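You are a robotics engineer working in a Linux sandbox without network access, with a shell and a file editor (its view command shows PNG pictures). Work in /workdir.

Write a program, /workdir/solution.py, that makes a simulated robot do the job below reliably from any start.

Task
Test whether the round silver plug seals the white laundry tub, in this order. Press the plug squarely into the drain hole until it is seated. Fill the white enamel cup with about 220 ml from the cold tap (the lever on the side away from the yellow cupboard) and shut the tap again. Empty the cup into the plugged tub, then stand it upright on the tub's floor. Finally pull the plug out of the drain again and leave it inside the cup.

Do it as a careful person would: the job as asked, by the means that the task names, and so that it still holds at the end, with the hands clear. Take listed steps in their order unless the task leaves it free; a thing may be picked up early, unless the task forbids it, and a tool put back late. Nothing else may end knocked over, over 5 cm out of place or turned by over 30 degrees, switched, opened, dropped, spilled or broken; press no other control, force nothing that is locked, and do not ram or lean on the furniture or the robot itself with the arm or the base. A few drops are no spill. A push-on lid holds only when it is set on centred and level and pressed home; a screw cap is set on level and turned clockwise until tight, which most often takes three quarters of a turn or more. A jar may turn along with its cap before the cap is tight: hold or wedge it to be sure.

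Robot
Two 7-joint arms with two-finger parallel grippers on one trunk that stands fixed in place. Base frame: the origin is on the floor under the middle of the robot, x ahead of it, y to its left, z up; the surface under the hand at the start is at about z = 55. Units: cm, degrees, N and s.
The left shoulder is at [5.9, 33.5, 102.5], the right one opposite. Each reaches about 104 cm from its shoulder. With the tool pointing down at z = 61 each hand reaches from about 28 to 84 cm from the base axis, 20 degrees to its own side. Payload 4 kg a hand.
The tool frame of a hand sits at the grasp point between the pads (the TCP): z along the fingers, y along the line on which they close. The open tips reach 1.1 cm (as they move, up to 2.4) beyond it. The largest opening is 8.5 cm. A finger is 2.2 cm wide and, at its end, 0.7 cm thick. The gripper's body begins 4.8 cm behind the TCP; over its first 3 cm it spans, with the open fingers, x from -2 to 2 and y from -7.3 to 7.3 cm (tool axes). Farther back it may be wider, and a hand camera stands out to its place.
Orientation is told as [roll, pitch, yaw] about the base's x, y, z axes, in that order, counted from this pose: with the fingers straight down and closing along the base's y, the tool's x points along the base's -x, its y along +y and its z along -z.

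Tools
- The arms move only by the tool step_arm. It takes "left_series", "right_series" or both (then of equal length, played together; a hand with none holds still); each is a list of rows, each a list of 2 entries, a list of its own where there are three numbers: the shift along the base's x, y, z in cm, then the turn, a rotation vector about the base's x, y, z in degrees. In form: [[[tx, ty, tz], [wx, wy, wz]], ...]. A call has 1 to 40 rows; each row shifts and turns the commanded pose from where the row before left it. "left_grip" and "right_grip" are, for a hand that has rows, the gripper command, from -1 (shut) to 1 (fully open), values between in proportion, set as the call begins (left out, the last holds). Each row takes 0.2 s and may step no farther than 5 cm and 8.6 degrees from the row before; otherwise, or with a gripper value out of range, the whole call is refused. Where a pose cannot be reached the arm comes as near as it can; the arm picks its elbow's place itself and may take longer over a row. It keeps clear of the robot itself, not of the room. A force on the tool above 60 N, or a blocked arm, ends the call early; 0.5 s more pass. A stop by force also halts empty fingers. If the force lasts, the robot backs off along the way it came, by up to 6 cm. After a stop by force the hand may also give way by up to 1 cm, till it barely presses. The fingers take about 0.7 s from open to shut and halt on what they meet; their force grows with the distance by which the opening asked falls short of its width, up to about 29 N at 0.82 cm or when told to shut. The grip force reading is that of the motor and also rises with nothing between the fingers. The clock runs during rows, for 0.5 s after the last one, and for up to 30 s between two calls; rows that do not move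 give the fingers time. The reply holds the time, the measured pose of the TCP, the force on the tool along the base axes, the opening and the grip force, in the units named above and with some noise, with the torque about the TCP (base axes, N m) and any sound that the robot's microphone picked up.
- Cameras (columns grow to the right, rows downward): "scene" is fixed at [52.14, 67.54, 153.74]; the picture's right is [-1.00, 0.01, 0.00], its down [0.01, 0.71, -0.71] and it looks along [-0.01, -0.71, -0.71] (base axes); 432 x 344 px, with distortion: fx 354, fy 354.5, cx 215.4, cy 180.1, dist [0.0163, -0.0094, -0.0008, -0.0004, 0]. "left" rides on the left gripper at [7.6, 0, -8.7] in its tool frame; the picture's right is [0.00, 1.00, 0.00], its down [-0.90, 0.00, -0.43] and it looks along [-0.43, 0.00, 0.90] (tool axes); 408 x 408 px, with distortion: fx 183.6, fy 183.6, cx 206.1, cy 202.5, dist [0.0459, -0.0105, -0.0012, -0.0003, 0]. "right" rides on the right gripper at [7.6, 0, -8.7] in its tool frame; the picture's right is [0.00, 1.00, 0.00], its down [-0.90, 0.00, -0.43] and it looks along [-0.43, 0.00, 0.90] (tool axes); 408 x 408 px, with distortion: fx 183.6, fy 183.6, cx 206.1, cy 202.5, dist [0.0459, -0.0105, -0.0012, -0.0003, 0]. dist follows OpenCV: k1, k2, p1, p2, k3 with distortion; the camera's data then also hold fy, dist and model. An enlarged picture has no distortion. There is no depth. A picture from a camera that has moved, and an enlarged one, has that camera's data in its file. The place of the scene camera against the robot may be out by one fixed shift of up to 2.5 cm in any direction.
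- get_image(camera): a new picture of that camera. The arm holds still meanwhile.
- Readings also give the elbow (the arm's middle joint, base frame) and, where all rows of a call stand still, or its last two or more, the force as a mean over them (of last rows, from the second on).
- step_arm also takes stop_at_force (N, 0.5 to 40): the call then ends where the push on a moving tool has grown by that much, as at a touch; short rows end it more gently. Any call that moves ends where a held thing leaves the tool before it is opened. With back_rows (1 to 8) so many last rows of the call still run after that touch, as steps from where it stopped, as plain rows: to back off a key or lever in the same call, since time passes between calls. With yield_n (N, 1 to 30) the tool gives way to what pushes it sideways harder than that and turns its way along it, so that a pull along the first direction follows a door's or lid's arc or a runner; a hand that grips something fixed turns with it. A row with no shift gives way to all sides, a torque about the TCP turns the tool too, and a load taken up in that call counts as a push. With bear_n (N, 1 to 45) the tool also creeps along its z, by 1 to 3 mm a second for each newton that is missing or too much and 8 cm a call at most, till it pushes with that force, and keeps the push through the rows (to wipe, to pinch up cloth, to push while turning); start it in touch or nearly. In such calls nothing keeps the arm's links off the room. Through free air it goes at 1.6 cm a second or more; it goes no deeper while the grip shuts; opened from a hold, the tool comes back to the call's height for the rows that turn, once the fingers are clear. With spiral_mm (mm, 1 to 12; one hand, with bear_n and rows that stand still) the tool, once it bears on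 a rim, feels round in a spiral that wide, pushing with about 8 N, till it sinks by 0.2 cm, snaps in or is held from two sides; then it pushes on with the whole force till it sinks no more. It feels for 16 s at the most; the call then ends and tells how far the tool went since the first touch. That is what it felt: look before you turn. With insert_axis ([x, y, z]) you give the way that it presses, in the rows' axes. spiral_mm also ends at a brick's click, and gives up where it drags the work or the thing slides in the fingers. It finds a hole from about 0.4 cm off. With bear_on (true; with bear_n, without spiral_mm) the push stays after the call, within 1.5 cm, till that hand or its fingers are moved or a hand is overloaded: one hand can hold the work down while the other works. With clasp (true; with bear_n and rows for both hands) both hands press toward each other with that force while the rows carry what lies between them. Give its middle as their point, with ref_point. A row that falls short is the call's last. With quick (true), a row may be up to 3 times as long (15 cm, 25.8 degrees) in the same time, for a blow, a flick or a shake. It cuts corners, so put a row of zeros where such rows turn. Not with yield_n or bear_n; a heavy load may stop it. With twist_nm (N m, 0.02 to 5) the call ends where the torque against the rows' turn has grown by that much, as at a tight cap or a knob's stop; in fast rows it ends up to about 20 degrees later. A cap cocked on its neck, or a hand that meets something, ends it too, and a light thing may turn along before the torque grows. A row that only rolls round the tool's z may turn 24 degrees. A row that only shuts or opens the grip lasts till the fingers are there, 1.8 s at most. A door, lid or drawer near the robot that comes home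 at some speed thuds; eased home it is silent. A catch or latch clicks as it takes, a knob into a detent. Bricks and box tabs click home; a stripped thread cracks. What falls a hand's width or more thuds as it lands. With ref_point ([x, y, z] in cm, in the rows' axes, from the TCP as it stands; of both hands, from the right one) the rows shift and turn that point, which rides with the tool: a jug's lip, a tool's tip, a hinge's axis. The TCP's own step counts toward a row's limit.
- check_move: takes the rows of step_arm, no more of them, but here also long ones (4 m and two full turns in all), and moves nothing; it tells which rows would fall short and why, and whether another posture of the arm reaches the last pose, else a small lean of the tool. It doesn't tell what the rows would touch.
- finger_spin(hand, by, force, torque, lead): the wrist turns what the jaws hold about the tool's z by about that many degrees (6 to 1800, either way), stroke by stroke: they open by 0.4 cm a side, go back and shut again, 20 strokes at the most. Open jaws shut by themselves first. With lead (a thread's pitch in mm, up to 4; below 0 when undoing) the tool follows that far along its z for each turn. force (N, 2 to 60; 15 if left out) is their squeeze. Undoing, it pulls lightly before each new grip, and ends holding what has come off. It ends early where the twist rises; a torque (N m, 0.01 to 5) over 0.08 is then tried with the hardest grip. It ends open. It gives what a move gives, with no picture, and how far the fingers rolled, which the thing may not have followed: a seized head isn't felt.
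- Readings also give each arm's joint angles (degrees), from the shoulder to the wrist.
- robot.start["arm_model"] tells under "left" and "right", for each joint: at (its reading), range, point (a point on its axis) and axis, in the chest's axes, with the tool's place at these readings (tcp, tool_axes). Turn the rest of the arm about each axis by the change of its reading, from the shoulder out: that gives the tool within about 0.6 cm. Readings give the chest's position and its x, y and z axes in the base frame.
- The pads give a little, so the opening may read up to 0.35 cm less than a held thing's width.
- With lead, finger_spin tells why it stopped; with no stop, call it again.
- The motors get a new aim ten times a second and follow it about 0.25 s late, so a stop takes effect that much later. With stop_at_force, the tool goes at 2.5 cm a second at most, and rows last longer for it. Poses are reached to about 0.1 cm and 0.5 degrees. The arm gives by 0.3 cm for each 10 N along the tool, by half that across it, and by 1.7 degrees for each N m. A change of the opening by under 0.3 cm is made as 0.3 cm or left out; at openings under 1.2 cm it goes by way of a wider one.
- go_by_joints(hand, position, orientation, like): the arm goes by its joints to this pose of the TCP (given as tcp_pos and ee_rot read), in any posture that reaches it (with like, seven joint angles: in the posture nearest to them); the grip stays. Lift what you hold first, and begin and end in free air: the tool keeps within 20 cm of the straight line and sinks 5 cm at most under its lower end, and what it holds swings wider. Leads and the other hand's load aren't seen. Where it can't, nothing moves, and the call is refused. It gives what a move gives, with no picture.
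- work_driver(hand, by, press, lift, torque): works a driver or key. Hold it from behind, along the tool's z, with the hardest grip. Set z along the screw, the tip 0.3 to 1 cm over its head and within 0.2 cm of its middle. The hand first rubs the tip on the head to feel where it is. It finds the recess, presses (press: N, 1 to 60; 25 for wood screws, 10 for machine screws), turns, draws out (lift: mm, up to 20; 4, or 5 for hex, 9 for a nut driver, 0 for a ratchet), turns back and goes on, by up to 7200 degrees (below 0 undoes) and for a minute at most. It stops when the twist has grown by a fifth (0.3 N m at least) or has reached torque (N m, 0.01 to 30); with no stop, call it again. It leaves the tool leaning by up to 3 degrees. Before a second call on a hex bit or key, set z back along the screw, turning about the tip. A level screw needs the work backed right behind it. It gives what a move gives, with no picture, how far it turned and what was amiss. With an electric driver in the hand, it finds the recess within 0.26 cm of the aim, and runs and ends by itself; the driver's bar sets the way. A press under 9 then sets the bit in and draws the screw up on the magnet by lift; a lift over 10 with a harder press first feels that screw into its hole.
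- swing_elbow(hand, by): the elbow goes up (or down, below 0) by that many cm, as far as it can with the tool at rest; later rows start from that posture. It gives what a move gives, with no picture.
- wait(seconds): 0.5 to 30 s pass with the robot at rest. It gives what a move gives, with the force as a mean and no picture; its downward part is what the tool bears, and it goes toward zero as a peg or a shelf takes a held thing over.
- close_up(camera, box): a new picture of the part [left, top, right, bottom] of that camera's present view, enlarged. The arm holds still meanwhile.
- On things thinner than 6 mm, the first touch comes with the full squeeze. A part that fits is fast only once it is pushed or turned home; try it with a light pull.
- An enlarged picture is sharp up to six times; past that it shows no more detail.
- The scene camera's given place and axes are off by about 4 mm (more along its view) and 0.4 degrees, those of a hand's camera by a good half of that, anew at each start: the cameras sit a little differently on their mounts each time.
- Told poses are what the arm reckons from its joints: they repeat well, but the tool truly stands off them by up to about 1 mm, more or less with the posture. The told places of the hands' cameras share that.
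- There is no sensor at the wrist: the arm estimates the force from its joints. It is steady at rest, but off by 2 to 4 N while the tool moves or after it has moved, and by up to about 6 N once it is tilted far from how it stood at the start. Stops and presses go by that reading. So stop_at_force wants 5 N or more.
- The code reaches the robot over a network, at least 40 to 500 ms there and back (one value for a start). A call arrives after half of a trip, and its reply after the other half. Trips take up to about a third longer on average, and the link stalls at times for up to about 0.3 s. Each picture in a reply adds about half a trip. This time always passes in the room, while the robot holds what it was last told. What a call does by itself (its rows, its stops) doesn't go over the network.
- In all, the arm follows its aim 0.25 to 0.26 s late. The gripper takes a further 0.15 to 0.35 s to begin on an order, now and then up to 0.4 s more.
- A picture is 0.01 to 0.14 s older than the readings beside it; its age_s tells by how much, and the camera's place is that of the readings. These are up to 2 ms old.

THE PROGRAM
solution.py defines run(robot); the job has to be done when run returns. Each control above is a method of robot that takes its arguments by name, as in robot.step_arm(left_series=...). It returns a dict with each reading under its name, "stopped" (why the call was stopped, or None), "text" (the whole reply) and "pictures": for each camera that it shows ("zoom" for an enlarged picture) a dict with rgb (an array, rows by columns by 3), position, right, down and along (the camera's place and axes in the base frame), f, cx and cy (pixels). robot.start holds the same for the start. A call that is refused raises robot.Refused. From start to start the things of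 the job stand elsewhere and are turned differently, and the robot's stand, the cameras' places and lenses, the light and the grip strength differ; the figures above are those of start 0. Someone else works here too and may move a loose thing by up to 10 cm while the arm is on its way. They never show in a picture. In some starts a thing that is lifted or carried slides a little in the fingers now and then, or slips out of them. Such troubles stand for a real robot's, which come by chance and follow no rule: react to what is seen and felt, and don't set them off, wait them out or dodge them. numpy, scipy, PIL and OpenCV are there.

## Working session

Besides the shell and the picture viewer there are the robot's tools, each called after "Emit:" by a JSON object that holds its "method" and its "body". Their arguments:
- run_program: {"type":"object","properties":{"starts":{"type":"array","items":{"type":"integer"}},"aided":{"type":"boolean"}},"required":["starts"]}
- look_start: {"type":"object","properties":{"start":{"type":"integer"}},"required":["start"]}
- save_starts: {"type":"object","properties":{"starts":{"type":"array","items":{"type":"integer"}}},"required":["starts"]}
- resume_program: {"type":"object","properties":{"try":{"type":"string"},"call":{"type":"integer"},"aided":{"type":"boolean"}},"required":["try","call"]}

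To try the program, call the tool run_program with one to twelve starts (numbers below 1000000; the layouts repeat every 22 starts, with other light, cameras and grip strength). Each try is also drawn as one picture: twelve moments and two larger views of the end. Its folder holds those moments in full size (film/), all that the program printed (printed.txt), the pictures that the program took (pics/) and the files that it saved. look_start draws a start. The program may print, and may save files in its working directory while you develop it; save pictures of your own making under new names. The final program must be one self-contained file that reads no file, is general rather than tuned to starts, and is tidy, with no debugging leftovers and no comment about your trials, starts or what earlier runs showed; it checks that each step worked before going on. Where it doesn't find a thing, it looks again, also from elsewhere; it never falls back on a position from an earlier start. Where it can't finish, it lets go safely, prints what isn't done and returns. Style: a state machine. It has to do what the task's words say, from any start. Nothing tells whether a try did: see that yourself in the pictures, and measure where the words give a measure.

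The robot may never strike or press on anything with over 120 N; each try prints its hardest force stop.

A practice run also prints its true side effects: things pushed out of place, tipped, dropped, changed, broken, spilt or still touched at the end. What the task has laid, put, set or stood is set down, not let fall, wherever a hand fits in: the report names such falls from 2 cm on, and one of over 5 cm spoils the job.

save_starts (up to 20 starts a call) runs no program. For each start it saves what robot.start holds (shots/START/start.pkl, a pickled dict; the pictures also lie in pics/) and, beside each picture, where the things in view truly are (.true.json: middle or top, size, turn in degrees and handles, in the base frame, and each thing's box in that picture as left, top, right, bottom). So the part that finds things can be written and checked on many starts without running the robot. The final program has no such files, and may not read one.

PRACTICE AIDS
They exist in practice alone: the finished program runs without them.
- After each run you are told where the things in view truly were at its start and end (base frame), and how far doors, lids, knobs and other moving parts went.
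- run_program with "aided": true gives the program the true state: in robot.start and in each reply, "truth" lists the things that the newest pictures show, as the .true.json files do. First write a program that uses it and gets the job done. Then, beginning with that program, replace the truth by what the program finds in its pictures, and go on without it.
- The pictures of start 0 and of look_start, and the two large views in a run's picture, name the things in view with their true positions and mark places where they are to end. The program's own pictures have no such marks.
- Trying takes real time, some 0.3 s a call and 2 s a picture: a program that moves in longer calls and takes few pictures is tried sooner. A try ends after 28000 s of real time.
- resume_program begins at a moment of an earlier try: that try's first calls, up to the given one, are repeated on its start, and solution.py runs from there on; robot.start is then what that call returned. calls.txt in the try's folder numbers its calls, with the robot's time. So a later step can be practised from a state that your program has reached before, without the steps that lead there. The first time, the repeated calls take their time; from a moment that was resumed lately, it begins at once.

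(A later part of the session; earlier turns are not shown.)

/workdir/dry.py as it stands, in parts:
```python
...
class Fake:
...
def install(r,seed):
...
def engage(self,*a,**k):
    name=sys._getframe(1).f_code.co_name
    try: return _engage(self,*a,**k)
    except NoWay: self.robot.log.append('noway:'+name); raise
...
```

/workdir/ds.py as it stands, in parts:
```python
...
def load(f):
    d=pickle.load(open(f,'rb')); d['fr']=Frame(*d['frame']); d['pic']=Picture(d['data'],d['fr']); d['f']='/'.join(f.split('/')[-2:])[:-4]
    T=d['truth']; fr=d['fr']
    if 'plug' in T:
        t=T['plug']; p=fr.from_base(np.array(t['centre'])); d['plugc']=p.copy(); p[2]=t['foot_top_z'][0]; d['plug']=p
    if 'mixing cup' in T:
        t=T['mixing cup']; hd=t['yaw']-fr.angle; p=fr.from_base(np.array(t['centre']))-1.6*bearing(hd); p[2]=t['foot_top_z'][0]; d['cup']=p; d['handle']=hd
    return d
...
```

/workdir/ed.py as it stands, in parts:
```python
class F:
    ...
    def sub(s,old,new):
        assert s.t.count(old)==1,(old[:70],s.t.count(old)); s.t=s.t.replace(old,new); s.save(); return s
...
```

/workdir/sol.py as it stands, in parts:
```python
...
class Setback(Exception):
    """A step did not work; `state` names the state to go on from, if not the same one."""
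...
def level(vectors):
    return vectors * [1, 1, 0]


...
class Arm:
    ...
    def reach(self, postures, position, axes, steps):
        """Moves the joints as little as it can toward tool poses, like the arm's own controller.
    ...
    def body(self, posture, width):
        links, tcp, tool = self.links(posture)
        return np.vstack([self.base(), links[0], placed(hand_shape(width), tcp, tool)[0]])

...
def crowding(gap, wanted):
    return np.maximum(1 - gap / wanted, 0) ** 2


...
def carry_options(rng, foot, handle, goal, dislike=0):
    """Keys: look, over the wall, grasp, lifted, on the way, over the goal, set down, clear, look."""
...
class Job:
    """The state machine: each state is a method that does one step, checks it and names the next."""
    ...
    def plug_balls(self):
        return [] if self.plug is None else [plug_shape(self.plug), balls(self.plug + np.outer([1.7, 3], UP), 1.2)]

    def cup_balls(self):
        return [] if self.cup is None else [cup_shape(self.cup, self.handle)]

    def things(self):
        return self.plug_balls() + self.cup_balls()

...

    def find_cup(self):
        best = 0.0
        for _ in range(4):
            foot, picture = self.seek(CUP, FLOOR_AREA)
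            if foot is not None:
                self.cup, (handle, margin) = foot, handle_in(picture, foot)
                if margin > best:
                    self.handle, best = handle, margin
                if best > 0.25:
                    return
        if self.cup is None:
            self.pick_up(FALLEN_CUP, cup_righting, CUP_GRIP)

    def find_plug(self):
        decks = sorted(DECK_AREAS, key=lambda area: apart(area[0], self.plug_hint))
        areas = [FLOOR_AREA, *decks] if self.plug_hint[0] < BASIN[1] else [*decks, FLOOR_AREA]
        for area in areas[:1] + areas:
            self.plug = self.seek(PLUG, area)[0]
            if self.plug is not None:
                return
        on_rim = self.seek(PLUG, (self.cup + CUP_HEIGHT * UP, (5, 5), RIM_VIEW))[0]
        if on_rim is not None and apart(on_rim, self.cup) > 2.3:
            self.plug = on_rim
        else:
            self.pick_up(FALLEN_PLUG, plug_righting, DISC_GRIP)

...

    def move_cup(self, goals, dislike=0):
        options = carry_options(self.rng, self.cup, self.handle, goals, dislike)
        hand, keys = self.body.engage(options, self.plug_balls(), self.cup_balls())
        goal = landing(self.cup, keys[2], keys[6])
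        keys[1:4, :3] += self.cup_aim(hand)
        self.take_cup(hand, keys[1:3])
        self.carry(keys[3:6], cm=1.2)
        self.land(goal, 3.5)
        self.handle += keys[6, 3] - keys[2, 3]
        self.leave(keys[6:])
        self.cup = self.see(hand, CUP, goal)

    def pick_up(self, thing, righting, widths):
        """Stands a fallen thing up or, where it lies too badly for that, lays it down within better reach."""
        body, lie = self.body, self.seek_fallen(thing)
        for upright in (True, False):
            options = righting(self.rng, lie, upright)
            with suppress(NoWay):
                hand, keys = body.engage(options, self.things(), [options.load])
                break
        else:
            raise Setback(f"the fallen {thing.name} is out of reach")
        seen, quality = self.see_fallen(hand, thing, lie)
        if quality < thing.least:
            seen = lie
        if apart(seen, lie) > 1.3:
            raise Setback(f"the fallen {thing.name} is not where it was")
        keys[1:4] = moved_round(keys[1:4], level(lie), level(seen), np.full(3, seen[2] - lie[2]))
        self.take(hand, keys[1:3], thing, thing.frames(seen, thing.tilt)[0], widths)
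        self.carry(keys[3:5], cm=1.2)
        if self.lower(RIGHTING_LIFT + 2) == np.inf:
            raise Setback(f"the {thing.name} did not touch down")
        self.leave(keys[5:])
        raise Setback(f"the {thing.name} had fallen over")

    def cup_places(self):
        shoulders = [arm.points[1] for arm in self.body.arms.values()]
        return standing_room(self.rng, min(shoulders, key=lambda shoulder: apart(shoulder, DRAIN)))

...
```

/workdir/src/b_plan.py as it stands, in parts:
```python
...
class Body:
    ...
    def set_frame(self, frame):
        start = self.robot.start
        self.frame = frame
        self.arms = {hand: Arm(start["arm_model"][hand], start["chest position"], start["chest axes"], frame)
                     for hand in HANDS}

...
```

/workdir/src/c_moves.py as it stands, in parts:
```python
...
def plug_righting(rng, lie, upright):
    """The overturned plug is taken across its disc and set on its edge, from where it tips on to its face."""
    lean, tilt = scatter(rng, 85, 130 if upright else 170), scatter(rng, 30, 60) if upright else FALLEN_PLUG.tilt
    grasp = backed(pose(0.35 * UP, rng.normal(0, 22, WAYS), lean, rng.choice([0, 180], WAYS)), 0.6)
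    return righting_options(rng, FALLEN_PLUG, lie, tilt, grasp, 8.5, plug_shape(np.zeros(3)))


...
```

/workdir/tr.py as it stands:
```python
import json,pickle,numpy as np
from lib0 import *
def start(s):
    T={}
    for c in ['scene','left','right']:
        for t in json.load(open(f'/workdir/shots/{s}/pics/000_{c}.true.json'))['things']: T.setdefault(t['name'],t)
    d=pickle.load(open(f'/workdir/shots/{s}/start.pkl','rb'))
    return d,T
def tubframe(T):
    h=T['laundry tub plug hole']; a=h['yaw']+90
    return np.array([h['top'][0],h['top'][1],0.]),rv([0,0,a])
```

```bash
cd /workdir && cat g1.py && cat dry.py && cat dev.py && cat aided.py && cat res.py && cat res_cfg.txt && tail -40 runs/036_start134/log.txt
```

```text
"""feasibility of righting"""
import dry,sys,time
from dry import *
name=sys.argv[1]; seed=int(sys.argv[2]); thing=FALLEN_PLUG if name=='plug' else FALLEN_CUP; make=plug_righting if name=='plug' else cup_righting
ok=Counter()
for n in map(int,sys.argv[3:]):
  for rep in range(2):
    r=Fake(n,seed,0); install(r,seed); rng=np.random.default_rng(seed*1000+n*10+rep); job=Job(r); job.body.set_frame(r.frame)
    if name=='plug': job.cup,job.handle=r.pos['cup'],r.hd
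    else: job.plug=DRAIN
    room=job.room(job.things())
    while True:
        lie=rng.uniform([-22,-22,-180],[16,22,180]); ft,ax=thing.frames(lie,thing.tilt)
        sh=placed(plug_shape(np.zeros(3)) if name=='plug' else cup_shape(np.zeros(3),180),ft,ax); sh[:,2]+=1+2*(name=='plug')
        if room.gap(sh,headroom=100).min()>0.2: break
    t=time.process_time(); res=[]; lie0=lie
    for turn_ in range(3):
        for up in (True,False):
            o=make(job.rng,lie,up)
            try: hand,keys=job.body.engage(o,job.things(),[o.load.copy()]); break
            except NoWay: keys=None
        if keys is None: res.append('none'); continue
        res.append('up' if up else 'moved')
        if up: break
        a=keys[5,3]-keys[2,3]-(keys[5,5]-keys[2,5]); R=attitude(keys[5])@attitude(keys[2]).T; a=np.degrees(np.arctan2(R[1,0],R[0,0]))
        lie=np.r_[(keys[5,:3]+R@(np.r_[lie[:2],keys[2,2]]-keys[2,:3]))[:2],lie[2]+a]
    ok[' '.join(res)]+=1
    print(n,lie0,*res,'cpu %.0f'%(time.process_time()-t),*(() if keys is None else (hand,keys[2],keys[5])),flush=True)
print(ok)
"""Dry run: kinematic fake robot + perfect perception.  usage: dry.py seed mover starts..."""
import sys,time,io,contextlib,os
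os.environ['OMP_NUM_THREADS']='1'; os.environ['OPENBLAS_NUM_THREADS']='1'
import numpy as np, sol
from sol import *
from tr import start
np.set_printoptions(precision=1,suppress=True,linewidth=200)
class World: pass
W=World()
class Fake:
    class Refused(Exception): pass
    def __init__(s,n,seed,mover):
        d,T=start(n); s.start=d; s.rng=np.random.default_rng(1000*seed+n)
        h=T['laundry tub plug hole']; s.frame=Frame(h['top'][0]+s.rng.normal(0,.2),h['top'][1]+s.rng.normal(0,.2),h['yaw']+90+s.rng.normal(0,.3))
        fr=s.frame; s.pos={}
        s.pos['plug']=fr.from_base(np.array(T['plug']['centre'])); s.pos['plug'][2]=DECK
        c=T['mixing cup']; s.hd=c['yaw']-fr.angle; s.pos['cup']=fr.from_base(np.array(c['centre']))-1.6*bearing(s.hd); s.pos['cup'][2]=FLOOR
        s.arms={h:Arm(d['arm_model'][h],d['chest position'],d['chest axes'],fr) for h in HANDS}
        s.q={h:np.array(d[h+'_joint angles'],float) for h in HANDS}; s.w={h:8.5 for h in HANDS}; s.pen={h:0 for h in HANDS}
        s.held=None; s.t=0; s.ml=0; s.lever=0; s.moves=mover; s.log=[]
    def pose(s,h): t,a=s.arms[h].forward(s.q[h])[:2]; return t[0],a[0]
    def reply(s,stopped=None,dt=1):
        s.t+=dt; r={'clock':s.t,'stopped':stopped}
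        for h in HANDS:
            t,a=s.pose(h); r[h+'_tcp_pos']=s.frame.to_base(t); r[h+'_joint angles']=s.q[h]; r[h+'_width']=s.w[h]
            r[h+'_ee_rot']=Rotation.from_matrix(s.frame.axes@a@np.diag([-1.,1,-1])).as_euler('xyz',degrees=True); r[h+'_wrist_force']=np.array([0,0,16*s.pen[h]])
        return r
    def wait(s,seconds):
        if s.held and s.held[1]=='lever' and s.lever>5: s.ml+=3.3*seconds
        if s.held and s.held[1]=='cup' and (s.pose(s.held[0])[1]@s.held[3])[2,2]<-0.2: s.ml=0
        return s.reply(dt=seconds)
    def go_by_joints(s,hand,position,orientation,like): s.q[hand]=np.array(like); return s.reply(dt=2.5)
    def shove(s,name):
        room=Room(s.frame); p=s.pos[name]; o=s.pos['cup' if name=='plug' else 'plug']
        for _ in range(200):
            n=p+s.rng.uniform(4,10)*bearing(s.rng.uniform(0,360))
            shape=plug_shape(n) if name=='plug' else cup_shape(n,s.hd)
            if n[2]>RIM and not(23.6<n[0]<28.8 and abs(n[1])<24.5): continue
            cupat,plugat=(n,o) if name=='cup' else (o,n)
            if plugat[2]<RIM and (apart(cupat,plugat)<8.3 or apart(cupat+6*bearing(s.hd),plugat)<5): continue
            if n[2]<RIM and not(BASIN[0]<n[0]<BASIN[1] and abs(n[1])<BASIN[2]): continue
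            if room.gap(shape,headroom=4).min()>0.5: s.pos[name]=n; s.log.append('MOVE %s %s'%(name,n)); return
    def step_arm(s,stop_at_force=None,bear_n=None,insert_axis=None,**a):
        h='left' if 'left_series' in a else 'right'; rows=np.array(a[h+'_series'],float)@s.frame.axes; t,ax=s.pose(h)
        if h+'_grip' in a:
            w=(a[h+'_grip']+1)*4.25; s.w[h]=w
            if w>0.1:
                if s.held and s.held[0]==h and s.held[1]!='lever':
                    n=s.held[1]; s.pos[n][2]=DECK if s.pos[n][2]>80 else FLOOR
                    if n=='cup': v=ax@s.held[4]; s.hd=np.degrees(np.arctan2(v[1],v[0]))
                if s.held and s.held[0]==h: s.held=None
            else:
                near=[n for n,z,r in(('plug',KNOB_Z,1.2),('cup',7,5.5)) if np.linalg.norm(t+1.7*ax[:,2]-s.pos[n]-z*UP)<r]
                if near and s.moves and s.rng.random()<0.35: s.moves-=1; s.shove(near[0])
                elif near: n=near[0]; s.held=(h,n,(s.pos[n]-t)@ax,ax.T,bearing(s.hd)@ax); s.w[h]=2.05 if n=='plug' else 0.85
                elif np.linalg.norm(t-COLD_LEVER)<2: s.held=(h,'lever'); s.w[h]=1.5
            return s.reply()
        t=t-s.pen[h]*UP
        for sh,rv in rows:
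            t=t+sh; ax=turn(rv)@ax; pen=0
            if s.held and s.held[0]==h:
                if s.held[1]=='lever': s.lever-=rv[1]
                else:
                    f=t+ax@s.held[2]; base=DECK if f[0]>20 else FLOOR
                    if s.held[1]=='plug' and apart(f,s.pos['cup'])<2: base+=2.0
                    if np.abs(sh[:2]).max()<0.05 and not rv.any(): pen=max(base-f[2],0)
                    s.pos[s.held[1]]=f+pen*UP
            elif s.w[h]<0.1 and apart(t+2.4*ax[:,2],s.pos['plug'])<1.2: pen=max(s.pos['plug'][2]+PLUG_HEIGHT-(t+pad_reach(0)*ax[:,2])[2],0)
            q,miss=s.arms[h].reach(s.q[h][None],t+pen*UP,ax,4); s.q[h]=q[0]; s.pen[h]=pen
            if pen>0.05 and stop_at_force: s.pen[h]=0; return s.reply('touch')
        return s.reply(dt=0.5+0.2*len(rows))
def install(r,seed):
    def tub_in(pictures,middle,reach,step):
        return (np.array([*r.frame.origin[:2],r.frame.angle]) if step>1 else np.zeros(3)),1.0
    def where(thing): return DRAIN if thing is FLANGE else r.pos[thing.name]+level(r.rng.normal(0,0.12,3))
    def spot(p,thing,guess,reach=2.5):
        f=where(thing); return np.append(f[:2],guess[2]) if np.abs(f-guess)[:2].max()<reach+0.3 and abs(f[2]-guess[2])<3 else None
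    def standing(p,thing,guess,reach):
        f=where(thing); return [(f,1.0)] if (np.abs(f-guess)[:2]<np.add(reach,1)).all() and abs(f[2]-guess[2])<3 else []
    sol.tub_in,sol.spot,sol.standing=tub_in,spot,standing
    sol.handle_in=lambda p,f:(r.hd,1.0); sol.water_volume=lambda p,f:r.ml; sol.held_plug_in=lambda p,f:f
    sol.Picture=lambda *a:None; Body.picture=lambda *a:None
    def init(self,robot): _init(self,robot); self.rng=np.random.default_rng(seed)
    Body.__init__=init
_init=Body.__init__; _engage=Body.engage; _travel=Body.travel
def engage(self,*a,**k):
    name=sys._getframe(1).f_code.co_name
    try: return _engage(self,*a,**k)
    except NoWay: self.robot.log.append('noway:'+name); raise
def travel(self,*a):
    ok=_travel(self,*a)
    if not ok: self.robot.log.append('noroute:'+sys._getframe(2).f_code.co_name)
    return ok
Body.engage=engage; Body.travel=travel
if __name__=='__main__':
    seed,mover=int(sys.argv[1]),int(sys.argv[2])
    for n in map(int,sys.argv[3:]):
        r=Fake(n,seed,mover); install(r,seed); t=time.process_time(); out=io.StringIO()
        with contextlib.redirect_stdout(out): sol.run(r)
        lines=[l for l in out.getvalue().splitlines() if 'holds about' not in l and 'missed the' not in l]
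        print(n,'cpu %.0f t %.0f'%(time.process_time()-t,r.t),dict(Counter(r.log)),dict(Counter(l[:70] for l in lines[:-1])),lines[-1][:40],flush=True)
import sys,pickle,time; sys.path.insert(0,'/workdir')
import numpy as np, re
import sol
from sol import *
np.set_printoptions(precision=2,suppress=True,linewidth=200)
N=[0]; TRUTH={}; BODY=[None]; LOG=open('log.txt','w')
def log(*a): print(*a,file=LOG,flush=True)
def note(reply):
    for t in reply.get('truth',[]): TRUTH[t['name']]=dict(t,n=N[0])
_call=Body.call
def call(self,control,**a):
    BODY[0]=self
    if not N[0]: note(self.robot.start)
    r=_call(self,control,**a); N[0]+=1; note(r)
    if control not in('close_up','get_image'):
        e=[l for l in r['text'].split('\n') if not re.match(r'(left|right)_[a-z_ ]+: |chest|clock|(left|right) joints allow|.* times; it has',l)]
        h=a.get('hand') or ('left' if 'left_series' in a else 'right' if 'right_series' in a else None)
        if h and control=='step_arm': log('   #%d t%.0f %s'%(N[0],r['clock'],h[0]),self.tcp(h),'F',self.force(h).round(1),'w',self.width(h),{k:v for k,v in a.items() if 'series' not in k and 'grip' not in k and 'axis' not in k} or '',(r['stopped'] or '')[:90],[x[:150] for x in e if x!=r['stopped']] or '')
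        elif e or r['stopped']: log('   #%d'%N[0],control,r['stopped'],e)
    return r
Body.call=call
_engage=Body.engage
def engage(self,options,*a,**k):
    t=time.process_time()
    try: hand,keys=_engage(self,options,*a,**k)
    except NoWay: log('  NOWAY',sys._getframe(1).f_code.co_name); raise
    log('  engage',sys._getframe(1).f_code.co_name,hand,'#%d cpu %.1f'%(N[0],time.process_time()-t),'key',keys[min(1,len(keys)-1)],'q',self.posture(hand).round()); return hand,keys
Body.engage=engage
def true(name):
    fr=BODY[0].frame; key={'plug':'plug','cup':'mixing cup','drain':'laundry tub plug hole'}[name]; t=TRUTH.get(key)
    if not t: return None
    if name=='drain': return fr.from_base(np.array(t['top'])),0,0,t['n']
    p=fr.from_base(np.array(t['centre'])); hd=t['yaw']-fr.angle
    if t['tilt']<8:
        if name=='cup': p=p-1.6*bearing(hd)
        p[2]=t['foot_top_z'][0]
    return p,hd,t['tilt'],t['n']
def keep(kind,pic,**k):
    b=BODY[0]
    pickle.dump(dict(kind=kind,data=pic.data,frame=(b.frame.origin[0],b.frame.origin[1],b.frame.angle),truth=dict(TRUTH),n=N[0],**k),open('%03d_%s.pkl'%(N[0],kind),'wb'))
_standing=sol.standing
def standing(picture,thing,guess,reach):
    r=_standing(picture,thing,guess,reach); t=true(thing.name); wide=max(reach)>4
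    nm='open' if thing is OPEN_DRAIN else thing.name
    keep(('seek' if wide else 'spot')+nm,picture,guess=guess,reach=reach)
    log('  %s %s #%d'%('SEEK' if wide else 'spot',nm,N[0]),r[0][0],'q %.2f'%r[0][1],'OK' if r[0][1]>thing.least else 'no',*(('err',r[0][0]-t[0],'tilt',t[2],'' if t[3]==N[0] else 'old') if t else ()))
    return r
sol.standing=standing
def true_lie(name):
    fr=BODY[0].frame; t=TRUTH.get('plug' if name=='plug' else 'mixing cup')
    if not t: return None
    c=fr.from_base(np.array(t['centre'])); hd=fr.from_base(np.array(t['handles'][0]))-c
    return c,round(float(np.degrees(np.arctan2(hd[1],hd[0])))),t['tilt'],'' if t['n']==N[0] else 'old'
if hasattr(sol,'lying'):
    _lying=sol.lying
    def lying(picture,thing,guess,reach):
        r=_lying(picture,thing,guess,reach); wide=reach[0]>4
        keep(('wide' if wide else 'near')+thing.name,picture,guess=guess,reach=reach,found=r,caller=sys._getframe(2).f_code.co_name)
        log('  %s %s #%d'%('LYING' if wide else 'lying',thing.name,N[0]),r[0][0],'q %.2f'%r[0][1],'true',*(true_lie(thing.name) or ()))
        return r
    sol.lying=lying
_held=sol.held_plug_in
def held_plug_in(picture,foot):
    f=_held(picture,foot); t=true('plug')
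    keep('heldplug',picture,foot=foot)
    log('  held plug #%d'%N[0],f,'slid',f-foot,*(('err',f-t[0],'true tilt',t[2]) if t else ()))
    return f
sol.held_plug_in=held_plug_in
_handle=sol.handle_in
def handle_in(picture,foot):
    h,m=_handle(picture,foot); t=true('cup'); keep('handle',picture,foot=foot)
    log('  handle %.0f margin %.2f'%(h,m),'err %.0f'%wrapped(h-t[1]) if t else ''); return h,m
sol.handle_in=handle_in
_water=sol.water_volume
def water_volume(picture,foot):
    v=_water(picture,foot); log('  water %.0f t %.1f'%(v,BODY[0].clock()),'taps',[TRUTH[k]['now'] for k in('cold tap','hot tap','tap spout') if k in TRUTH]); return v
sol.water_volume=water_volume
_tub=sol.tub_in
def tub_in(pictures,*a):
    r=_tub(pictures,*a); log('  tub',r[0],'%.2f'%r[1]); return r
sol.tub_in=tub_in
_set=Body.set_frame
def set_frame(self,frame):
    _set(self,frame); BODY[0]=self
    if not N[0]: note(self.robot.start)
    h=TRUTH.get('laundry tub plug hole')
    if h and frame.origin.any(): log('  frame err',frame.from_base(np.array(h['top']))[:2],'%.2f'%wrapped(frame.angle-h['yaw']-90))
Body.set_frame=set_frame
def wrap(name):
    f=getattr(Job,name)
    def g(self,*a):
        log('STATE',name,'t%.0f #%d'%(self.body.clock(),N[0]),*((k,true(k)[0],true(k)[2]) for k in('plug','cup') if true(k)))
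        try: return f(self,*a)
        except Setback as e: log('SETBACK',name,e,'#%d'%N[0]); raise
    setattr(Job,name,g)
for _,states in STEPS:
    for n in states: wrap(n)
wrap('recover')
import sys; sys.path.insert(0,'/workdir')
from dev import run
"""resume harness: frame and state from the truth of an earlier logged try"""
import sys,glob,pickle,re; sys.path.insert(0,'/workdir')
import dev, sol, numpy as np
from sol import *
def run(robot):
    for line in open('/workdir/res_cfg.txt'):
        name,call,state=line.split()
        t=[float(l.split()[1]) for l in open('/workdir/runs/%s/calls.txt'%name) if l.split()[0]==call][0]
        if abs(t-robot.start['clock'])<0.6: break
    else: print('no cfg',robot.start['clock']); return
    d=pickle.load(open(sorted(glob.glob('/workdir/runs/%s/*.pkl'%name))[-1],'rb')); fr=Frame(*d['frame'])
    s0=pickle.load(open('/workdir/shots/0/start.pkl','rb'))
    dev.log(name,list(robot.start),list(robot.start.get('pictures',[])))
    for k in('arm_model','chest position','chest axes'):
        if k not in robot.start: robot.start[k]=s0[k]
    robot.start['pictures']=dict(s0['pictures'],**robot.start.get('pictures',{}))
    def find_tub(job):
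        job.body.set_frame(fr); job.plug_hint=DRAIN; job.pours=int(state in('stow_plug',))
        if state=='check_plug': job.plug=DRAIN
        return state
    Job.find_tub=find_tub
    place_cup=Job.place_cup
    Job.place_cup=lambda job:'done'
    sol.run(robot)
030_start125 51 place_plug
030_start130 39 place_plug
030_start131 46 place_plug
030_start132 268 stow_plug
030_start134 75 place_plug
030_start128 181 check_plug
030_start135 177 check_plug
032_start152 247 stow_plug
032_start156 62 place_plug
032_start158 36 place_plug
032_start150 178 check_plug
032_start153 187 check_plug
  spot plug #212 [29.15 24.47 86.  ] q 0.07 no err [17.27 12.4  29.3 ] tilt 140 
  engage take_view right #214 cpu 0.3 key [  9.07 -13.45  99.32  -5.6   41.66 163.69] q [ 12.  48. -10.  58. -12.  37.  46.]
  SEEK plug #215 [ 31.32 -25.29  86.  ] q 0.12 no err [ 19.45 -37.37  29.3 ] tilt 140 
  spot plug #216 [ 29.11 -25.57  86.  ] q 0.08 no err [ 17.23 -37.65  29.3 ] tilt 140 
  spot plug #217 [ 23.84 -25.58  86.  ] q 0.07 no err [ 11.97 -37.66  29.3 ] tilt 140 
  spot plug #218 [28.99 -2.23 86.  ] q 0.15 no err [ 17.12 -14.31  29.3 ] tilt 140 
  engage take_view right #220 cpu 0.3 key [  -5.1     7.98   84.48   61.41   13.52 -146.53] q [ 24.  50. -11.  70.  -5.  57.  44.]
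  SEEK plug #221 [ 1.16 12.82 63.  ] q 0.18 no err [-10.72   0.74   6.3 ] tilt 140 
  spot plug #222 [ 1.65 14.79 63.  ] q 0.21 no err [-10.22   2.71   6.3 ] tilt 140 
  spot plug #223 [ 1.64 14.7  63.  ] q 0.20 no err [-10.24   2.62   6.3 ] tilt 140 
  spot plug #224 [ 1.48 16.55 63.  ] q 0.05 no err [-10.4    4.47   6.3 ] tilt 140 
  engage take_view right #225 cpu 0.3 key [ -14.71   -6.13   91.75   28.85   17.25 -170.88] q [  4.  36. -14.  86.  -9.  51.  56.]
  LYING plug #226 [11.57 11.15 55.37] q 0.41 true [11.87 12.08 56.7 ] 55 140 
  lying plug #227 [11.72 11.08 63.42] q 0.56 true [11.87 12.08 56.7 ] 55 140 
  lying plug #228 [ 3.12 14.81 76.79] q 0.20 true [11.87 12.08 56.7 ] 55 140 
  lying plug #229 [  1.44  19.17 -48.06] q 0.19 true [11.87 12.08 56.7 ] 55 140 
  lying plug #230 [ 1.06 15.98 60.32] q 0.19 true [11.87 12.08 56.7 ] 55 140 
  NOWAY pick_up
  NOWAY pick_up
SETBACK place_plug the fallen plug is out of reach #230
STATE recover t550 #230 ('plug', array([11.87, 12.08, 56.7 ]), 140) ('cup', array([ 0.77, 14.16, 55.  ]), 0)
STATE place_plug t550 #230 ('plug', array([11.87, 12.08, 56.7 ]), 140) ('cup', array([ 0.77, 14.16, 55.  ]), 0)
  engage take_view right #231 cpu 0.3 key [-14.8    2.52  99.7  -15.86  14.72 109.72] q [ 17.  23. -17.  90.   9.  54.  64.]
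  SEEK plug #232 [ 0.56 -0.04 55.  ] q 0.43 OK err [-11.31 -12.12  -1.7 ] tilt 140 
  spot plug #233 [ 0.89  0.18 55.  ] q 0.27 OK err [-10.98 -11.9   -1.7 ] tilt 140 
  spot open #233 [ 0.2  -0.24 55.  ] q 0.75 OK err [ 0.27 -0.07  0.  ] tilt 0 
  spot plug #234 [ 1.92 16.51 55.  ] q 0.12 no err [-9.95  4.43 -1.7 ] tilt 140 
  spot plug #235 [12.24 12.2  55.  ] q 0.16 no err [ 0.36  0.12 -1.7 ] tilt 140 
   #238 t568 l [ -4.67  55.61 112.34] F [-0.8  1.3  1.2] w 1.51   
  engage take_view left #240 cpu 0.4 key [   4.49   11.74   91.7  -125.52   18.49  154.86] q [  9.  37.  -4.  82. -18.  56.  52.]
  SEEK plug #241 [-0.22 -0.6  55.  ] q 0.43 OK err [-12.09 -12.67  -1.7 ] tilt 140 
  spot plug #242 [-0.11 -0.63 55.  ] q 0.30 OK err [-11.98 -12.7   -1.7 ] tilt 140 
  spot open #242 [ 0.08  0.01 55.  ] q 0.58 OK err [0.15 0.18 0.  ] tilt 0 
  spot plug #243 [11.99 12.01 55.  ] q 0.26 OK err [ 0.12 -0.06 -1.7 ] tilt 140 
   #244 t581 l [ 4.51 11.78 91.7 ] F [-0.2  1.1  1. ] w 3.84   
  engage move_plug left #246 cpu 2.7 key [ 11.76  12.07  58.78 -14.07   8.79   0.  ] q [ 14.  59. -10.  82.  25.  37. 111.]
  spot plug #247 [13.17 11.06 55.  ] q 0.14 no err [ 1.3  -1.02 -1.7 ] tilt 140 
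SETBACK place_plug the plug is not where it was #247
STATE recover t586 #247 ('plug', array([11.87, 12.08, 56.7 ]), 140) ('cup', array([ 0.77, 14.16, 55.  ]), 0)
STATE clear_hands t586 #247 ('plug', array([11.87, 12.08, 56.7 ]), 140) ('cup', array([ 0.77, 14.16, 55.  ]), 0)
```

```bash
cd /workdir && cat > g6.py <<'E'
import dry,sys,time
from dry import *
r=Fake(134%22,0,0); install(r,0); job=Job(r); job.body.set_frame(r.frame)
print(r.frame.origin,r.frame.angle)
lie=np.array([11.72,11.08,60.])
for cup in (np.array([0.77,14.16,55]),np.array([-8,-10,55.])):
  job.cup,job.handle=cup,90
  for up in (True,False):
    for k in range(2):
        o=plug_righting(job.rng,lie,up)
        try: hand,keys=job.body.engage(o,job.things(),[o.load.copy()]); print(cup,up,hand,keys[2],keys[5])
        except NoWay: print(cup,up,'noway')
E
python3 g6.py; cat ed.py
```

```text
[64.6  0.8  0. ] 44.87608093698243
[ 0.8 14.2 55. ] True noway
[ 0.8 14.2 55. ] True noway
[ 0.8 14.2 55. ] False noway
[ 0.8 14.2 55. ] False noway
[ -8. -10.  55.] True noway
[ -8. -10.  55.] True noway
[ -8. -10.  55.] False left [ 11.7  11.3  58.    0.5  12.6 105.9] [ -1.7  10.1  58.  167.7  12.6 105.9]
[ -8. -10.  55.] False left [ 11.7  11.3  58.   -5.   14.4 -82.3] [ -0.7  12.3  58.  159.9  14.4 -82.3]
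class F:
    def __init__(s,p): s.p='/workdir/'+p; s.t=open(s.p).read()
    def sub(s,old,new):
        assert s.t.count(old)==1,(old[:70],s.t.count(old)); s.t=s.t.replace(old,new); s.save(); return s
    def span(s,a,b,new):
        assert s.t.count(a)==1,(a[:70],s.t.count(a))
        i=s.t.index(a); j=s.t.index(b,i); s.t=s.t[:i]+new+s.t[j:]; s.save(); return s
    def save(s): open(s.p,'w').write(s.t)
```

```bash
cd /workdir && cp -r src src_v4 && python3 - <<'E'
from ed import F
f=F('src/e_job.py')
f.sub('''    def move_cup(self, goals, dislike=0):
        options = carry_options(self.rng, self.cup, self.handle, goals, dislike)
        hand, keys = self.body.engage(options, self.plug_balls(), self.cup_balls())
''','''    def move_cup(self, goals, dislike=0, fallen=()):
        options = carry_options(self.rng, self.cup, self.handle, goals, dislike)
        hand, keys = self.body.engage(options, [*self.plug_balls(), *fallen], self.cup_balls())
''')
f.sub('''        """Stands a fallen thing up or, where it lies too badly for that, lays it down within better reach."""
''','''        """Stands a fallen thing up. Where it lies too badly for that, it is laid down within better reach,
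        or the cup is taken out of the way. Always ends in a setback, so that the state looks afresh."""
''')
f.sub('''        else:
            raise Setback(f"the fallen {thing.name} is out of reach")
''','''        else:
            if self.cup is not None:
                places, dislike = self.cup_places()
                close = crowding(np.linalg.norm(level(places - lie), axis=1), 25)
                self.move_cup(places, dislike + 40 * close, [options.load])
            raise Setback(f"the fallen {thing.name} was out of reach")
''')
f.sub('''    def find_cup(self):
        best = 0.0
''','''    def find_cup(self):
        """Looks from new places till the cup and its handle are plain; then for a cup that has fallen over."""
        best = 0.0
''')
f.sub('''    def find_plug(self):
''','''    def find_plug(self):
        """Looks on the deck, on the floor and on the cup's rim; then for a plug that has turned over."""
''')
E
python3 build.py && awk 'length>120' sol.py; (python3 dry.py 1 0 0 1 2 3 4 5 > d1.txt &  python3 dry.py 2 2 6 7 8 9 10 11 > d2.txt; wait); cat d1.txt d2.txt; cat solution.py
```

```text
0 cpu 23 t 329 {} {} Done: the plug lies in the cup, which st
1 cpu 22 t 353 {} {} Done: the plug lies in the cup, which st
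2 cpu 25 t 348 {} {} Done: the plug lies in the cup, which st
3 cpu 21 t 336 {} {} Done: the plug lies in the cup, which st
4 cpu 21 t 351 {} {} Done: the plug lies in the cup, which st
5 cpu 26 t 360 {} {} Done: the plug lies in the cup, which st
6 cpu 26 t 340 {'MOVE cup [-12.8  12.2  55. ]': 1} {} Done: the plug lies in the cup, which st
7 cpu 25 t 409 {'MOVE cup [-11.7 -10.1  55. ]': 1, 'MOVE cup [-14.9  -6.5  55. ]': 1} {} Done: the plug lies in the cup, which st
8 cpu 36 t 401 {'MOVE plug [23.9 17.4 86. ]': 1, 'MOVE plug [28.7 17.9 86. ]': 1} {} Done: the plug lies in the cup, which st
9 cpu 22 t 342 {} {} Done: the plug lies in the cup, which st
10 cpu 24 t 415 {'MOVE cup [-16.9 -10.6  55. ]': 1, 'MOVE cup [ 8.8  7.1 55. ]': 1} {} Done: the plug lies in the cup, which st
11 cpu 34 t 392 {'MOVE plug [24.9 18.1 86. ]': 1, 'MOVE plug [28.6 16.1 86. ]': 1} {} Done: the plug lies in the cup, which st
import sys; sys.path.insert(0,'/workdir')
from res import run
```

Emit:
{"method": "resume_program", "body": {"try": "030_start134", "call": 75, "aided": true}}

```text
start 134: the program ran to its end; ended at 605 s after 217 calls; force stops 0; side effects: none; picture: runs/041_start134/film.png
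truly, at the start (base frame, cm): plug middle [70.1, 35.1, 87.3], turned -165.0 degrees; laundry tub plug hole top [64.6, 0.9, 55.0], turned -45.0 degrees; mixing cup middle [63.5, 9.5, 59.0], turned 30.0 degrees; laundry tub middle [66.8, 3.1, 43.0], turned -45.0 degrees; laundry tub inside top [62.4, -1.2, 55.0], turned -45.0 degrees
truly, at the end (base frame, cm): plug middle [64.3, 1.1, 56.3], turned 101.0 degrees; laundry tub plug hole top [64.6, 0.9, 55.0], turned -45.0 degrees; mixing cup middle [51.2, -3.5, 59.0], turned 137.0 degrees; laundry tub middle [66.8, 3.1, 43.0], turned -45.0 degrees; laundry tub inside top [62.4, -1.2, 55.0], turned -45.0 degrees; hot tap middle [79.3, 24.7, 93.1], turned to 0.0 degrees (shut 0.0, open 85.0); cold tap middle [88.3, 15.6, 93.1], turned to -0.0 degrees (shut 0.0, open 85.0)
truly, parts that move: tap spout turns from 0 (shut) to 60 (open) degrees: 0 at the start, 0 to 0 on the way, 0 at the end; hot tap turns from 0 (shut) to 85 (open) degrees: 0 at the start, 0 to 0 on the way, 0 at the end; cold tap turns from 0 (shut) to 85 (open) degrees: -0 at the start, -0 to -0 on the way, -0 at the end
Setback in place_plug: the fallen plug was out of reach.
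Setback in place_plug: the plug had fallen over.
Setback in place_plug: the plug had fallen over.
Done: the plug lies in the cup, which stands upright in the tub.
```

Emit:
{"method": "resume_program", "body": {"try": "032_start150", "call": 178, "aided": true}}

```text
start 150: the program ran to its end; ended at 821 s after 282 calls; force stops 0; side effects: mix cup tipped; mix cup was dropped, not set down; picture: runs/042_start150/film.png
truly, at the start (base frame, cm): plug middle [85.7, 11.9, 87.3], turned -111.0 degrees; laundry tub plug hole top [61.3, 0.0, 55.0], turned -90.0 degrees; mixing cup middle [45.4, 4.7, 59.0], turned -121.0 degrees; laundry tub middle [64.4, 0.0, 43.0], turned -90.0 degrees; laundry tub inside top [58.3, 0.0, 55.0], turned -90.0 degrees
truly, at the end (base frame, cm): plug middle [61.3, 0.2, 56.3], turned -78.0 degrees; laundry tub plug hole top [61.3, 0.0, 55.0], turned -90.0 degrees; mixing cup middle [59.7, -15.1, 58.5], turned -126.0 degrees; laundry tub middle [64.4, 0.0, 43.0], turned -90.0 degrees; laundry tub inside top [58.3, 0.0, 55.0], turned -90.0 degrees
truly, parts that move: tap spout turns from 0 (shut) to 60 (open) degrees: 0 at the start, 0 to 0 on the way, -0 at the end; cold tap turns from 0 (shut) to 85 (open) degrees: -0 at the start, -0 to 10.6 on the way, 0.1 at the end; hot tap turns from 0 (shut) to 85 (open) degrees: 0 at the start, 0 to 0 on the way, 0 at the end
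Setback in check_plug: the fallen cup was out of reach.
Setback in check_plug: the fallen cup was out of reach.
Setback in check_plug: the cup is not to be seen.
Setback in check_plug: the fallen cup was out of reach.
Setback in check_plug: the fallen cup was out of reach.
Setback in check_plug: the fallen cup was out of reach.
Setback in check_plug: the fallen cup was out of reach.
Not done: empty the cup into the plugged tub and stand it up; leave the plug in the cup; draw the hands back.
```

Emit:
{"method": "resume_program", "body": {"try": "032_start153", "call": 187, "aided": true}}

```text
start 153: the program ran to its end; ended at 655 s after 226 calls; force stops 0; side effects: mix cup tipped; mix cup was dropped, not set down; picture: runs/043_start153/film.png
truly, at the start (base frame, cm): plug middle [37.6, 65.5, 87.3], turned -99.0 degrees; laundry tub plug hole top [55.0, 41.3, 55.0], turned 0.0 degrees; mixing cup middle [46.9, 38.6, 59.0], turned -76.0 degrees; laundry tub middle [55.0, 44.4, 43.0], turned 0.0 degrees; laundry tub inside top [55.0, 38.3, 55.0], turned 0.0 degrees; tap spout middle [55.0, 60.7, 113.0], turned to 0.0 degrees (shut 0.0, open 60.0); hot tap middle [48.7, 68.5, 93.1], turned to 0.0 degrees (shut 0.0, open 85.0); cold tap middle [61.4, 68.5, 93.1], turned to -0.0 degrees (shut 0.0, open 85.0)
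truly, at the end (base frame, cm): plug middle [52.2, 39.6, 56.3], turned -113.0 degrees; laundry tub plug hole top [55.0, 41.3, 55.0], turned 0.0 degrees; mixing cup middle [72.7, 47.0, 58.5], turned 23.0 degrees; laundry tub middle [55.0, 44.4, 43.0], turned 0.0 degrees; laundry tub inside top [55.0, 38.3, 55.0], turned 0.0 degrees; tap spout middle [55.0, 60.7, 113.0], turned to 0.0 degrees (shut 0.0, open 60.0)
truly, parts that move: tap spout turns from 0 (shut) to 60 (open) degrees: 0 at the start, 0 to 0 on the way, 0 at the end; hot tap turns from 0 (shut) to 85 (open) degrees: 0 at the start, 0 to 0 on the way, 0 at the end; cold tap turns from 0 (shut) to 85 (open) degrees: -0 at the start, -0 to 6 on the way, 0 at the end
Setback in check_plug: the fallen cup was out of reach.
Setback in check_plug: the fallen cup was out of reach.
Setback in check_plug: the fallen cup was out of reach.
Setback in check_plug: the fallen cup was out of reach.
Setback in check_plug: the fallen cup was out of reach.
Setback in check_plug: the fallen cup was out of reach.
Setback in check_plug: the fallen cup was out of reach.
Not done: empty the cup into the plugged tub and stand it up; leave the plug in the cup; draw the hands back.
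```

```bash
cd /workdir; grep -E "LYING|lying|NOWAY|SETBACK|STATE" runs/042_start150/log.txt | head -30; echo; grep -E "LYING|lying|NOWAY|SETBACK|STATE" runs/043_start153/log.txt | head -20; echo; for r in 150 153; do grep -E "LYING|lying cup|NOWAY|SETBACK|engage pick_up" runs/032_start$r/log.txt | head -40; echo; done
```

```text
STATE check_plug t404 #0 ('plug', array([-0.  ,  0.46, 55.  ]), 0) ('cup', array([ -1.66, -14.84,  58.5 ]), 88)
  LYING cup #38 [  2.27 -15.78 -36.12] q 0.66 true [ -1.66 -14.84  58.5 ] -114 88 
  lying cup #39 [  2.19 -15.84 -38.23] q 0.58 true [ -1.66 -14.84  58.5 ] -114 88 
  lying cup #40 [ -3.77 -10.64 139.79] q 0.36 true [ -1.66 -14.84  58.5 ] -114 88 
  lying cup #41 [  -3.51  -16.29 -126.37] q 0.38 true [ -1.66 -14.84  58.5 ] -114 88 
  lying cup #42 [  8.44 -20.68 -37.23] q 0.30 true [ -1.66 -14.84  58.5 ] -114 88 
  NOWAY pick_up
  NOWAY pick_up
SETBACK check_plug the fallen cup was out of reach #42
STATE recover t460 #42 ('plug', array([-0.  ,  0.46, 55.  ]), 0) ('cup', array([ -1.66, -14.84,  58.5 ]), 88)
STATE check_plug t460 #42 ('plug', array([-0.  ,  0.46, 55.  ]), 0) ('cup', array([ -1.66, -14.84,  58.5 ]), 88)
  LYING cup #78 [  1.9  -16.65 -37.4 ] q 0.49 true [ -1.66 -14.84  58.5 ] -114 88 
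  lying cup #79 [  1.77 -16.74 -38.32] q 0.54 true [ -1.66 -14.84  58.5 ] -114 88 
  lying cup #80 [ -4.06 -12.21 138.92] q 0.37 true [ -1.66 -14.84  58.5 ] -114 88 
  lying cup #81 [  -3.14  -17.49 -127.38] q 0.40 true [ -1.66 -14.84  58.5 ] -114 88 
  lying cup #82 [ -1.42 -10.21  90.61] q 0.24 true [ -1.66 -14.84  58.5 ] -114 88 
  NOWAY pick_up
  NOWAY pick_up
SETBACK check_plug the fallen cup was out of reach #82
STATE recover t522 #82 ('plug', array([-0.  ,  0.46, 55.  ]), 0) ('cup', array([ -1.66, -14.84,  58.5 ]), 88)
STATE check_plug t522 #82 ('plug', array([-0.  ,  0.46, 55.  ]), 0) ('cup', array([ -1.66, -14.84,  58.5 ]), 88)
  LYING cup #115 [  2.88 -16.16 -38.62] q 0.49 true [ -1.66 -14.84  58.5 ] -114 88 
  lying cup #116 [  2.72 -16.36 -37.75] q 0.45 true [ -1.66 -14.84  58.5 ] -114 88 
  lying cup #117 [ -3.62 -11.24 142.58] q 0.31 true [ -1.66 -14.84  58.5 ] -114 88 
  lying cup #118 [  -2.29   -2.44 -168.18] q 0.19 true [ -1.66 -14.84  58.5 ] -114 88 
  lying cup #119 [ -9.36  -6.16 144.6 ] q 0.24 true [ -1.66 -14.84  58.5 ] -114 88 
SETBACK check_plug the cup is not to be seen #119
STATE recover t572 #119 ('plug', array([-0.  ,  0.46, 55.  ]), 0) ('cup', array([ -1.66, -14.84,  58.5 ]), 88)
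STATE check_plug t572 #119 ('plug', array([-0.  ,  0.46, 55.  ]), 0) ('cup', array([ -1.66, -14.84,  58.5 ]), 88)
  LYING cup #158 [  2.17 -15.74 -36.41] q 0.65 true [ -1.66 -14.84  58.5 ] -114 88 

STATE check_plug t408 #0 ('plug', array([-1.88,  3.03, 55.  ]), 0) ('cup', array([  5.57, -17.45,  58.5 ]), 88)
  LYING cup #27 [   1.54  -18.06 -155.37] q 0.73 true [  5.57 -17.45  58.5 ] -78 88 
  lying cup #28 [   1.5   -18.09 -157.31] q 0.58 true [  5.57 -17.45  58.5 ] -78 88 
  lying cup #29 [  9.16 -15.78  21.58] q 0.35 true [  5.57 -17.45  58.5 ] -78 88 
  lying cup #30 [  8.39 -14.12  28.88] q 0.30 true [  5.57 -17.45  58.5 ] -78 88 
  lying cup #31 [  -4.05   -3.76 -128.07] q 0.24 true [  5.57 -17.45  58.5 ] -78 88 
  NOWAY pick_up
  NOWAY pick_up
SETBACK check_plug the fallen cup was out of reach #31
STATE recover t441 #31 ('plug', array([-1.88,  3.03, 55.  ]), 0) ('cup', array([  5.57, -17.45,  58.5 ]), 88)
STATE check_plug t441 #31 ('plug', array([-1.88,  3.03, 55.  ]), 0) ('cup', array([  5.57, -17.45,  58.5 ]), 88)
  LYING cup #58 [   1.62  -18.34 -153.77] q 0.65 true [  5.57 -17.45  58.5 ] -78 88 
  lying cup #59 [   1.55  -18.24 -154.47] q 0.70 true [  5.57 -17.45  58.5 ] -78 88 
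  lying cup #60 [  -5.01  -21.5  -154.32] q 0.42 true [  5.57 -17.45  58.5 ] -78 88 
  lying cup #61 [  8.92 -15.29  25.66] q 0.29 true [  5.57 -17.45  58.5 ] -78 88 
  lying cup #62 [  -8.08   -0.56 -158.48] q 0.30 true [  5.57 -17.45  58.5 ] -78 88 
  NOWAY pick_up
  NOWAY pick_up
SETBACK check_plug the fallen cup was out of reach #62
STATE recover t470 #62 ('plug', array([-1.88,  3.03, 55.  ]), 0) ('cup', array([  5.57, -17.45,  58.5 ]), 88)

SETBACK place_plug the fingers missed the plug #29
SETBACK place_plug the left hand did not get through: the held thing left the tool #47
SETBACK empty_cup the right hand did not get through: the held thing left the tool #176
  LYING cup #213 [  2.06 -15.85 -35.8 ] q 0.64 true [ -1.66 -14.84  58.5 ] -114 88 
  lying cup #214 [  1.94 -16.13 -36.8 ] q 0.54 true [ -1.66 -14.84  58.5 ] -114 88 
  lying cup #215 [ -3.98 -10.18 147.83] q 0.33 true [ -1.66 -14.84  58.5 ] -114 88 
  lying cup #216 [  1.02 -11.39  36.67] q 0.26 true [ -1.66 -14.84  58.5 ] -114 88 
  lying cup #217 [  -3.22  -16.95 -125.88] q 0.30 true [ -1.66 -14.84  58.5 ] -114 88 
  NOWAY pick_up
  engage pick_up right #221 cpu 0.4 key [   2.3   -18.88   66.7  -179.92   20.25 -140.9 ] q [ 10.  80.  -5.  27.   1.  93. 129.]
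  lying cup #222 [  2.15 -16.28 -37.97] q 0.57 true [ -1.66 -14.84  58.5 ] -114 88 
SETBACK check_plug the fingers missed the cup #225
  LYING cup #266 [ -0.3  -15.41  -8.64] q 0.57 true [ -3.87 -15.83  58.5 ] -86 88 
  lying cup #267 [ -0.34 -15.84  -9.42] q 0.63 true [ -3.87 -15.83  58.5 ] -86 88 
  lying cup #268 [ -7.71 -14.23 168.99] q 0.37 true [ -3.87 -15.83  58.5 ] -86 88 
  lying cup #269 [ -3.54 -17.88 -95.45] q 0.21 true [ -3.87 -15.83  58.5 ] -86 88 
  lying cup #270 [-15.79 -12.57 172.38] q 0.26 true [ -3.87 -15.83  58.5 ] -86 88 
  NOWAY pick_up
  engage pick_up right #281 cpu 2.8 key [   1.32  -17.7    66.78 -146.57   22.47 -134.33] q [  14.   83.  -23.   24. -152.  -98.  -36.]
  lying cup #282 [  0.2  -15.41  -9.17] q 0.58 true [ -3.87 -15.83  58.5 ] -86 88 
SETBACK check_plug the fingers missed the cup #285
  LYING cup #329 [ -2.3  -15.54  29.99] q 0.53 true [ -5.58 -18.32  58.4 ] -46 88 
  lying cup #330 [ -2.36 -15.53  29.92] q 0.67 true [ -5.58 -18.32  58.4 ] -46 88 
  lying cup #331 [ -9.26  -1.69 114.79] q 0.20 true [ -5.58 -18.32  58.4 ] -46 88 
  lying cup #332 [  -2.6    -2.17 -173.1 ] q 0.20 true [ -5.58 -18.32  58.4 ] -46 88 
  lying cup #333 [  -4.33    1.84 -168.16] q 0.18 true [ -5.58 -18.32  58.4 ] -46 88 
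  engage pick_up left #337 cpu 1.8 key [  -0.23  -13.47   65.63 -105.7    50.65   58.65] q [ 29.  84.  32.  49. -89.  79.   5.]
  lying cup #338 [ -2.35 -14.93  29.92] q 0.55 true [ -5.58 -18.32  58.4 ] -46 88 
SETBACK check_plug the cup had fallen over #346

SETBACK place_plug the left hand did not get through: the held thing left the tool #49
SETBACK empty_cup the left hand did not get through: the held thing left the tool #185
  LYING cup #215 [   1.53  -17.96 -158.24] q 0.60 true [  5.57 -17.45  58.5 ] -78 88 
  lying cup #216 [   1.69  -18.47 -156.71] q 0.54 true [  5.57 -17.45  58.5 ] -78 88 
  lying cup #217 [  9.25 -15.43  25.39] q 0.30 true [  5.57 -17.45  58.5 ] -78 88 
  lying cup #218 [ 3.49  5.36 44.5 ] q 0.25 true [  5.57 -17.45  58.5 ] -78 88 
  lying cup #219 [  -5.2     0.29 -195.24] q 0.22 true [  5.57 -17.45  58.5 ] -78 88 
  NOWAY pick_up
  engage pick_up left #223 cpu 1.1 key [ -0.2  -18.99  66.95 -35.8   33.35 115.54] q [   1.   64.  -12.   78. -112.  -43.    2.]
  lying cup #224 [   1.58  -18.17 -154.43] q 0.64 true [  5.57 -17.45  58.5 ] -78 88 
SETBACK check_plug the fingers missed the cup #227
  LYING cup #255 [  3.83 -17.64 181.71] q 0.50 true [  7.27 -18.35  58.5 ] -103 88 
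  lying cup #256 [  3.88 -17.75 182.88] q 0.62 true [  7.27 -18.35  58.5 ] -103 88 
  lying cup #257 [ 11.39 -17.42   0.  ] q 0.28 true [  7.27 -18.35  58.5 ] -103 88 
  lying cup #258 [  -7.7    -0.72 -159.48] q 0.33 true [  7.27 -18.35  58.5 ] -103 88 
  lying cup #259 [  7.33 -21.04 -93.26] q 0.17 true [  7.27 -18.35  58.5 ] -103 88 
  NOWAY pick_up
  engage pick_up left #262 cpu 1.6 key [  1.9  -18.02  66.86 -52.32  31.24 119.78] q [  -0.   59.   -2.   90. -104.  -22.   12.]
  lying cup #263 [  3.34 -17.4  181.99] q 0.62 true [  7.27 -18.35  58.5 ] -103 88 
SETBACK check_plug the fingers missed the cup #266
  LYING cup #299 [-23.38  17.88  56.51] q 0.43 true [  8.37 -19.34  58.5 ] -119 88 
  lying cup #300 [-23.65  18.11  56.79] q 0.31 true [  8.37 -19.34  58.5 ] -119 88 
  lying cup #301 [  5.41 -17.18 -12.05] q 0.33 true [  8.37 -19.34  58.5 ] -119 88 
  lying cup #302 [ -1.92 -15.18 167.39] q 0.36 true [  8.37 -19.34  58.5 ] -119 88 
  lying cup #303 [  -3.31   -4.41 -115.98] q 0.24 true [  8.37 -19.34  58.5 ] -119 88 
  engage pick_up left #307 cpu 1.6 key [ -4.84 -15.94  65.79 -44.73  35.15 -38.33] q [32. 65. 33. 91. 10. 12. 66.]
  lying cup #308 [  0.09 -14.45 154.47] q 0.29 true [  8.37 -19.34  58.5 ] -119 88 
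SETBACK check_plug the fallen cup is not where it was #308
  LYING cup #336 [  5.3  -17.43 166.54] q 0.59 true [  8.37 -19.34  58.5 ] -119 88 
  lying cup #337 [  5.33 -17.35 164.82] q 0.73 true [  8.37 -19.34  58.5 ] -119 88 
  lying cup #338 [-22.32 -20.79 -54.46] q 0.29 true [  8.37 -19.34  58.5 ] -119 88 
  lying cup #339 [ 12.66 -19.22 -15.7 ] q 0.26 true [  8.37 -19.34  58.5 ] -119 88 
  lying cup #340 [ 4.22  5.56 30.42] q 0.25 true [  8.37 -19.34  58.5 ] -119 88 
  engage pick_up left #347 cpu 1.9 key [  3.02 -13.9   64.69  -2.94  39.11  16.06] q [  19.   75.   22.   61. -158.  -55.  -97.]
  lying cup #348 [  5.49 -17.14 166.06] q 0.53 true [  8.37 -19.34  58.5 ] -119 88 
SETBACK check_plug the cup had fallen over #357
SETBACK check_plug the plug has not stayed in the drain #367
```

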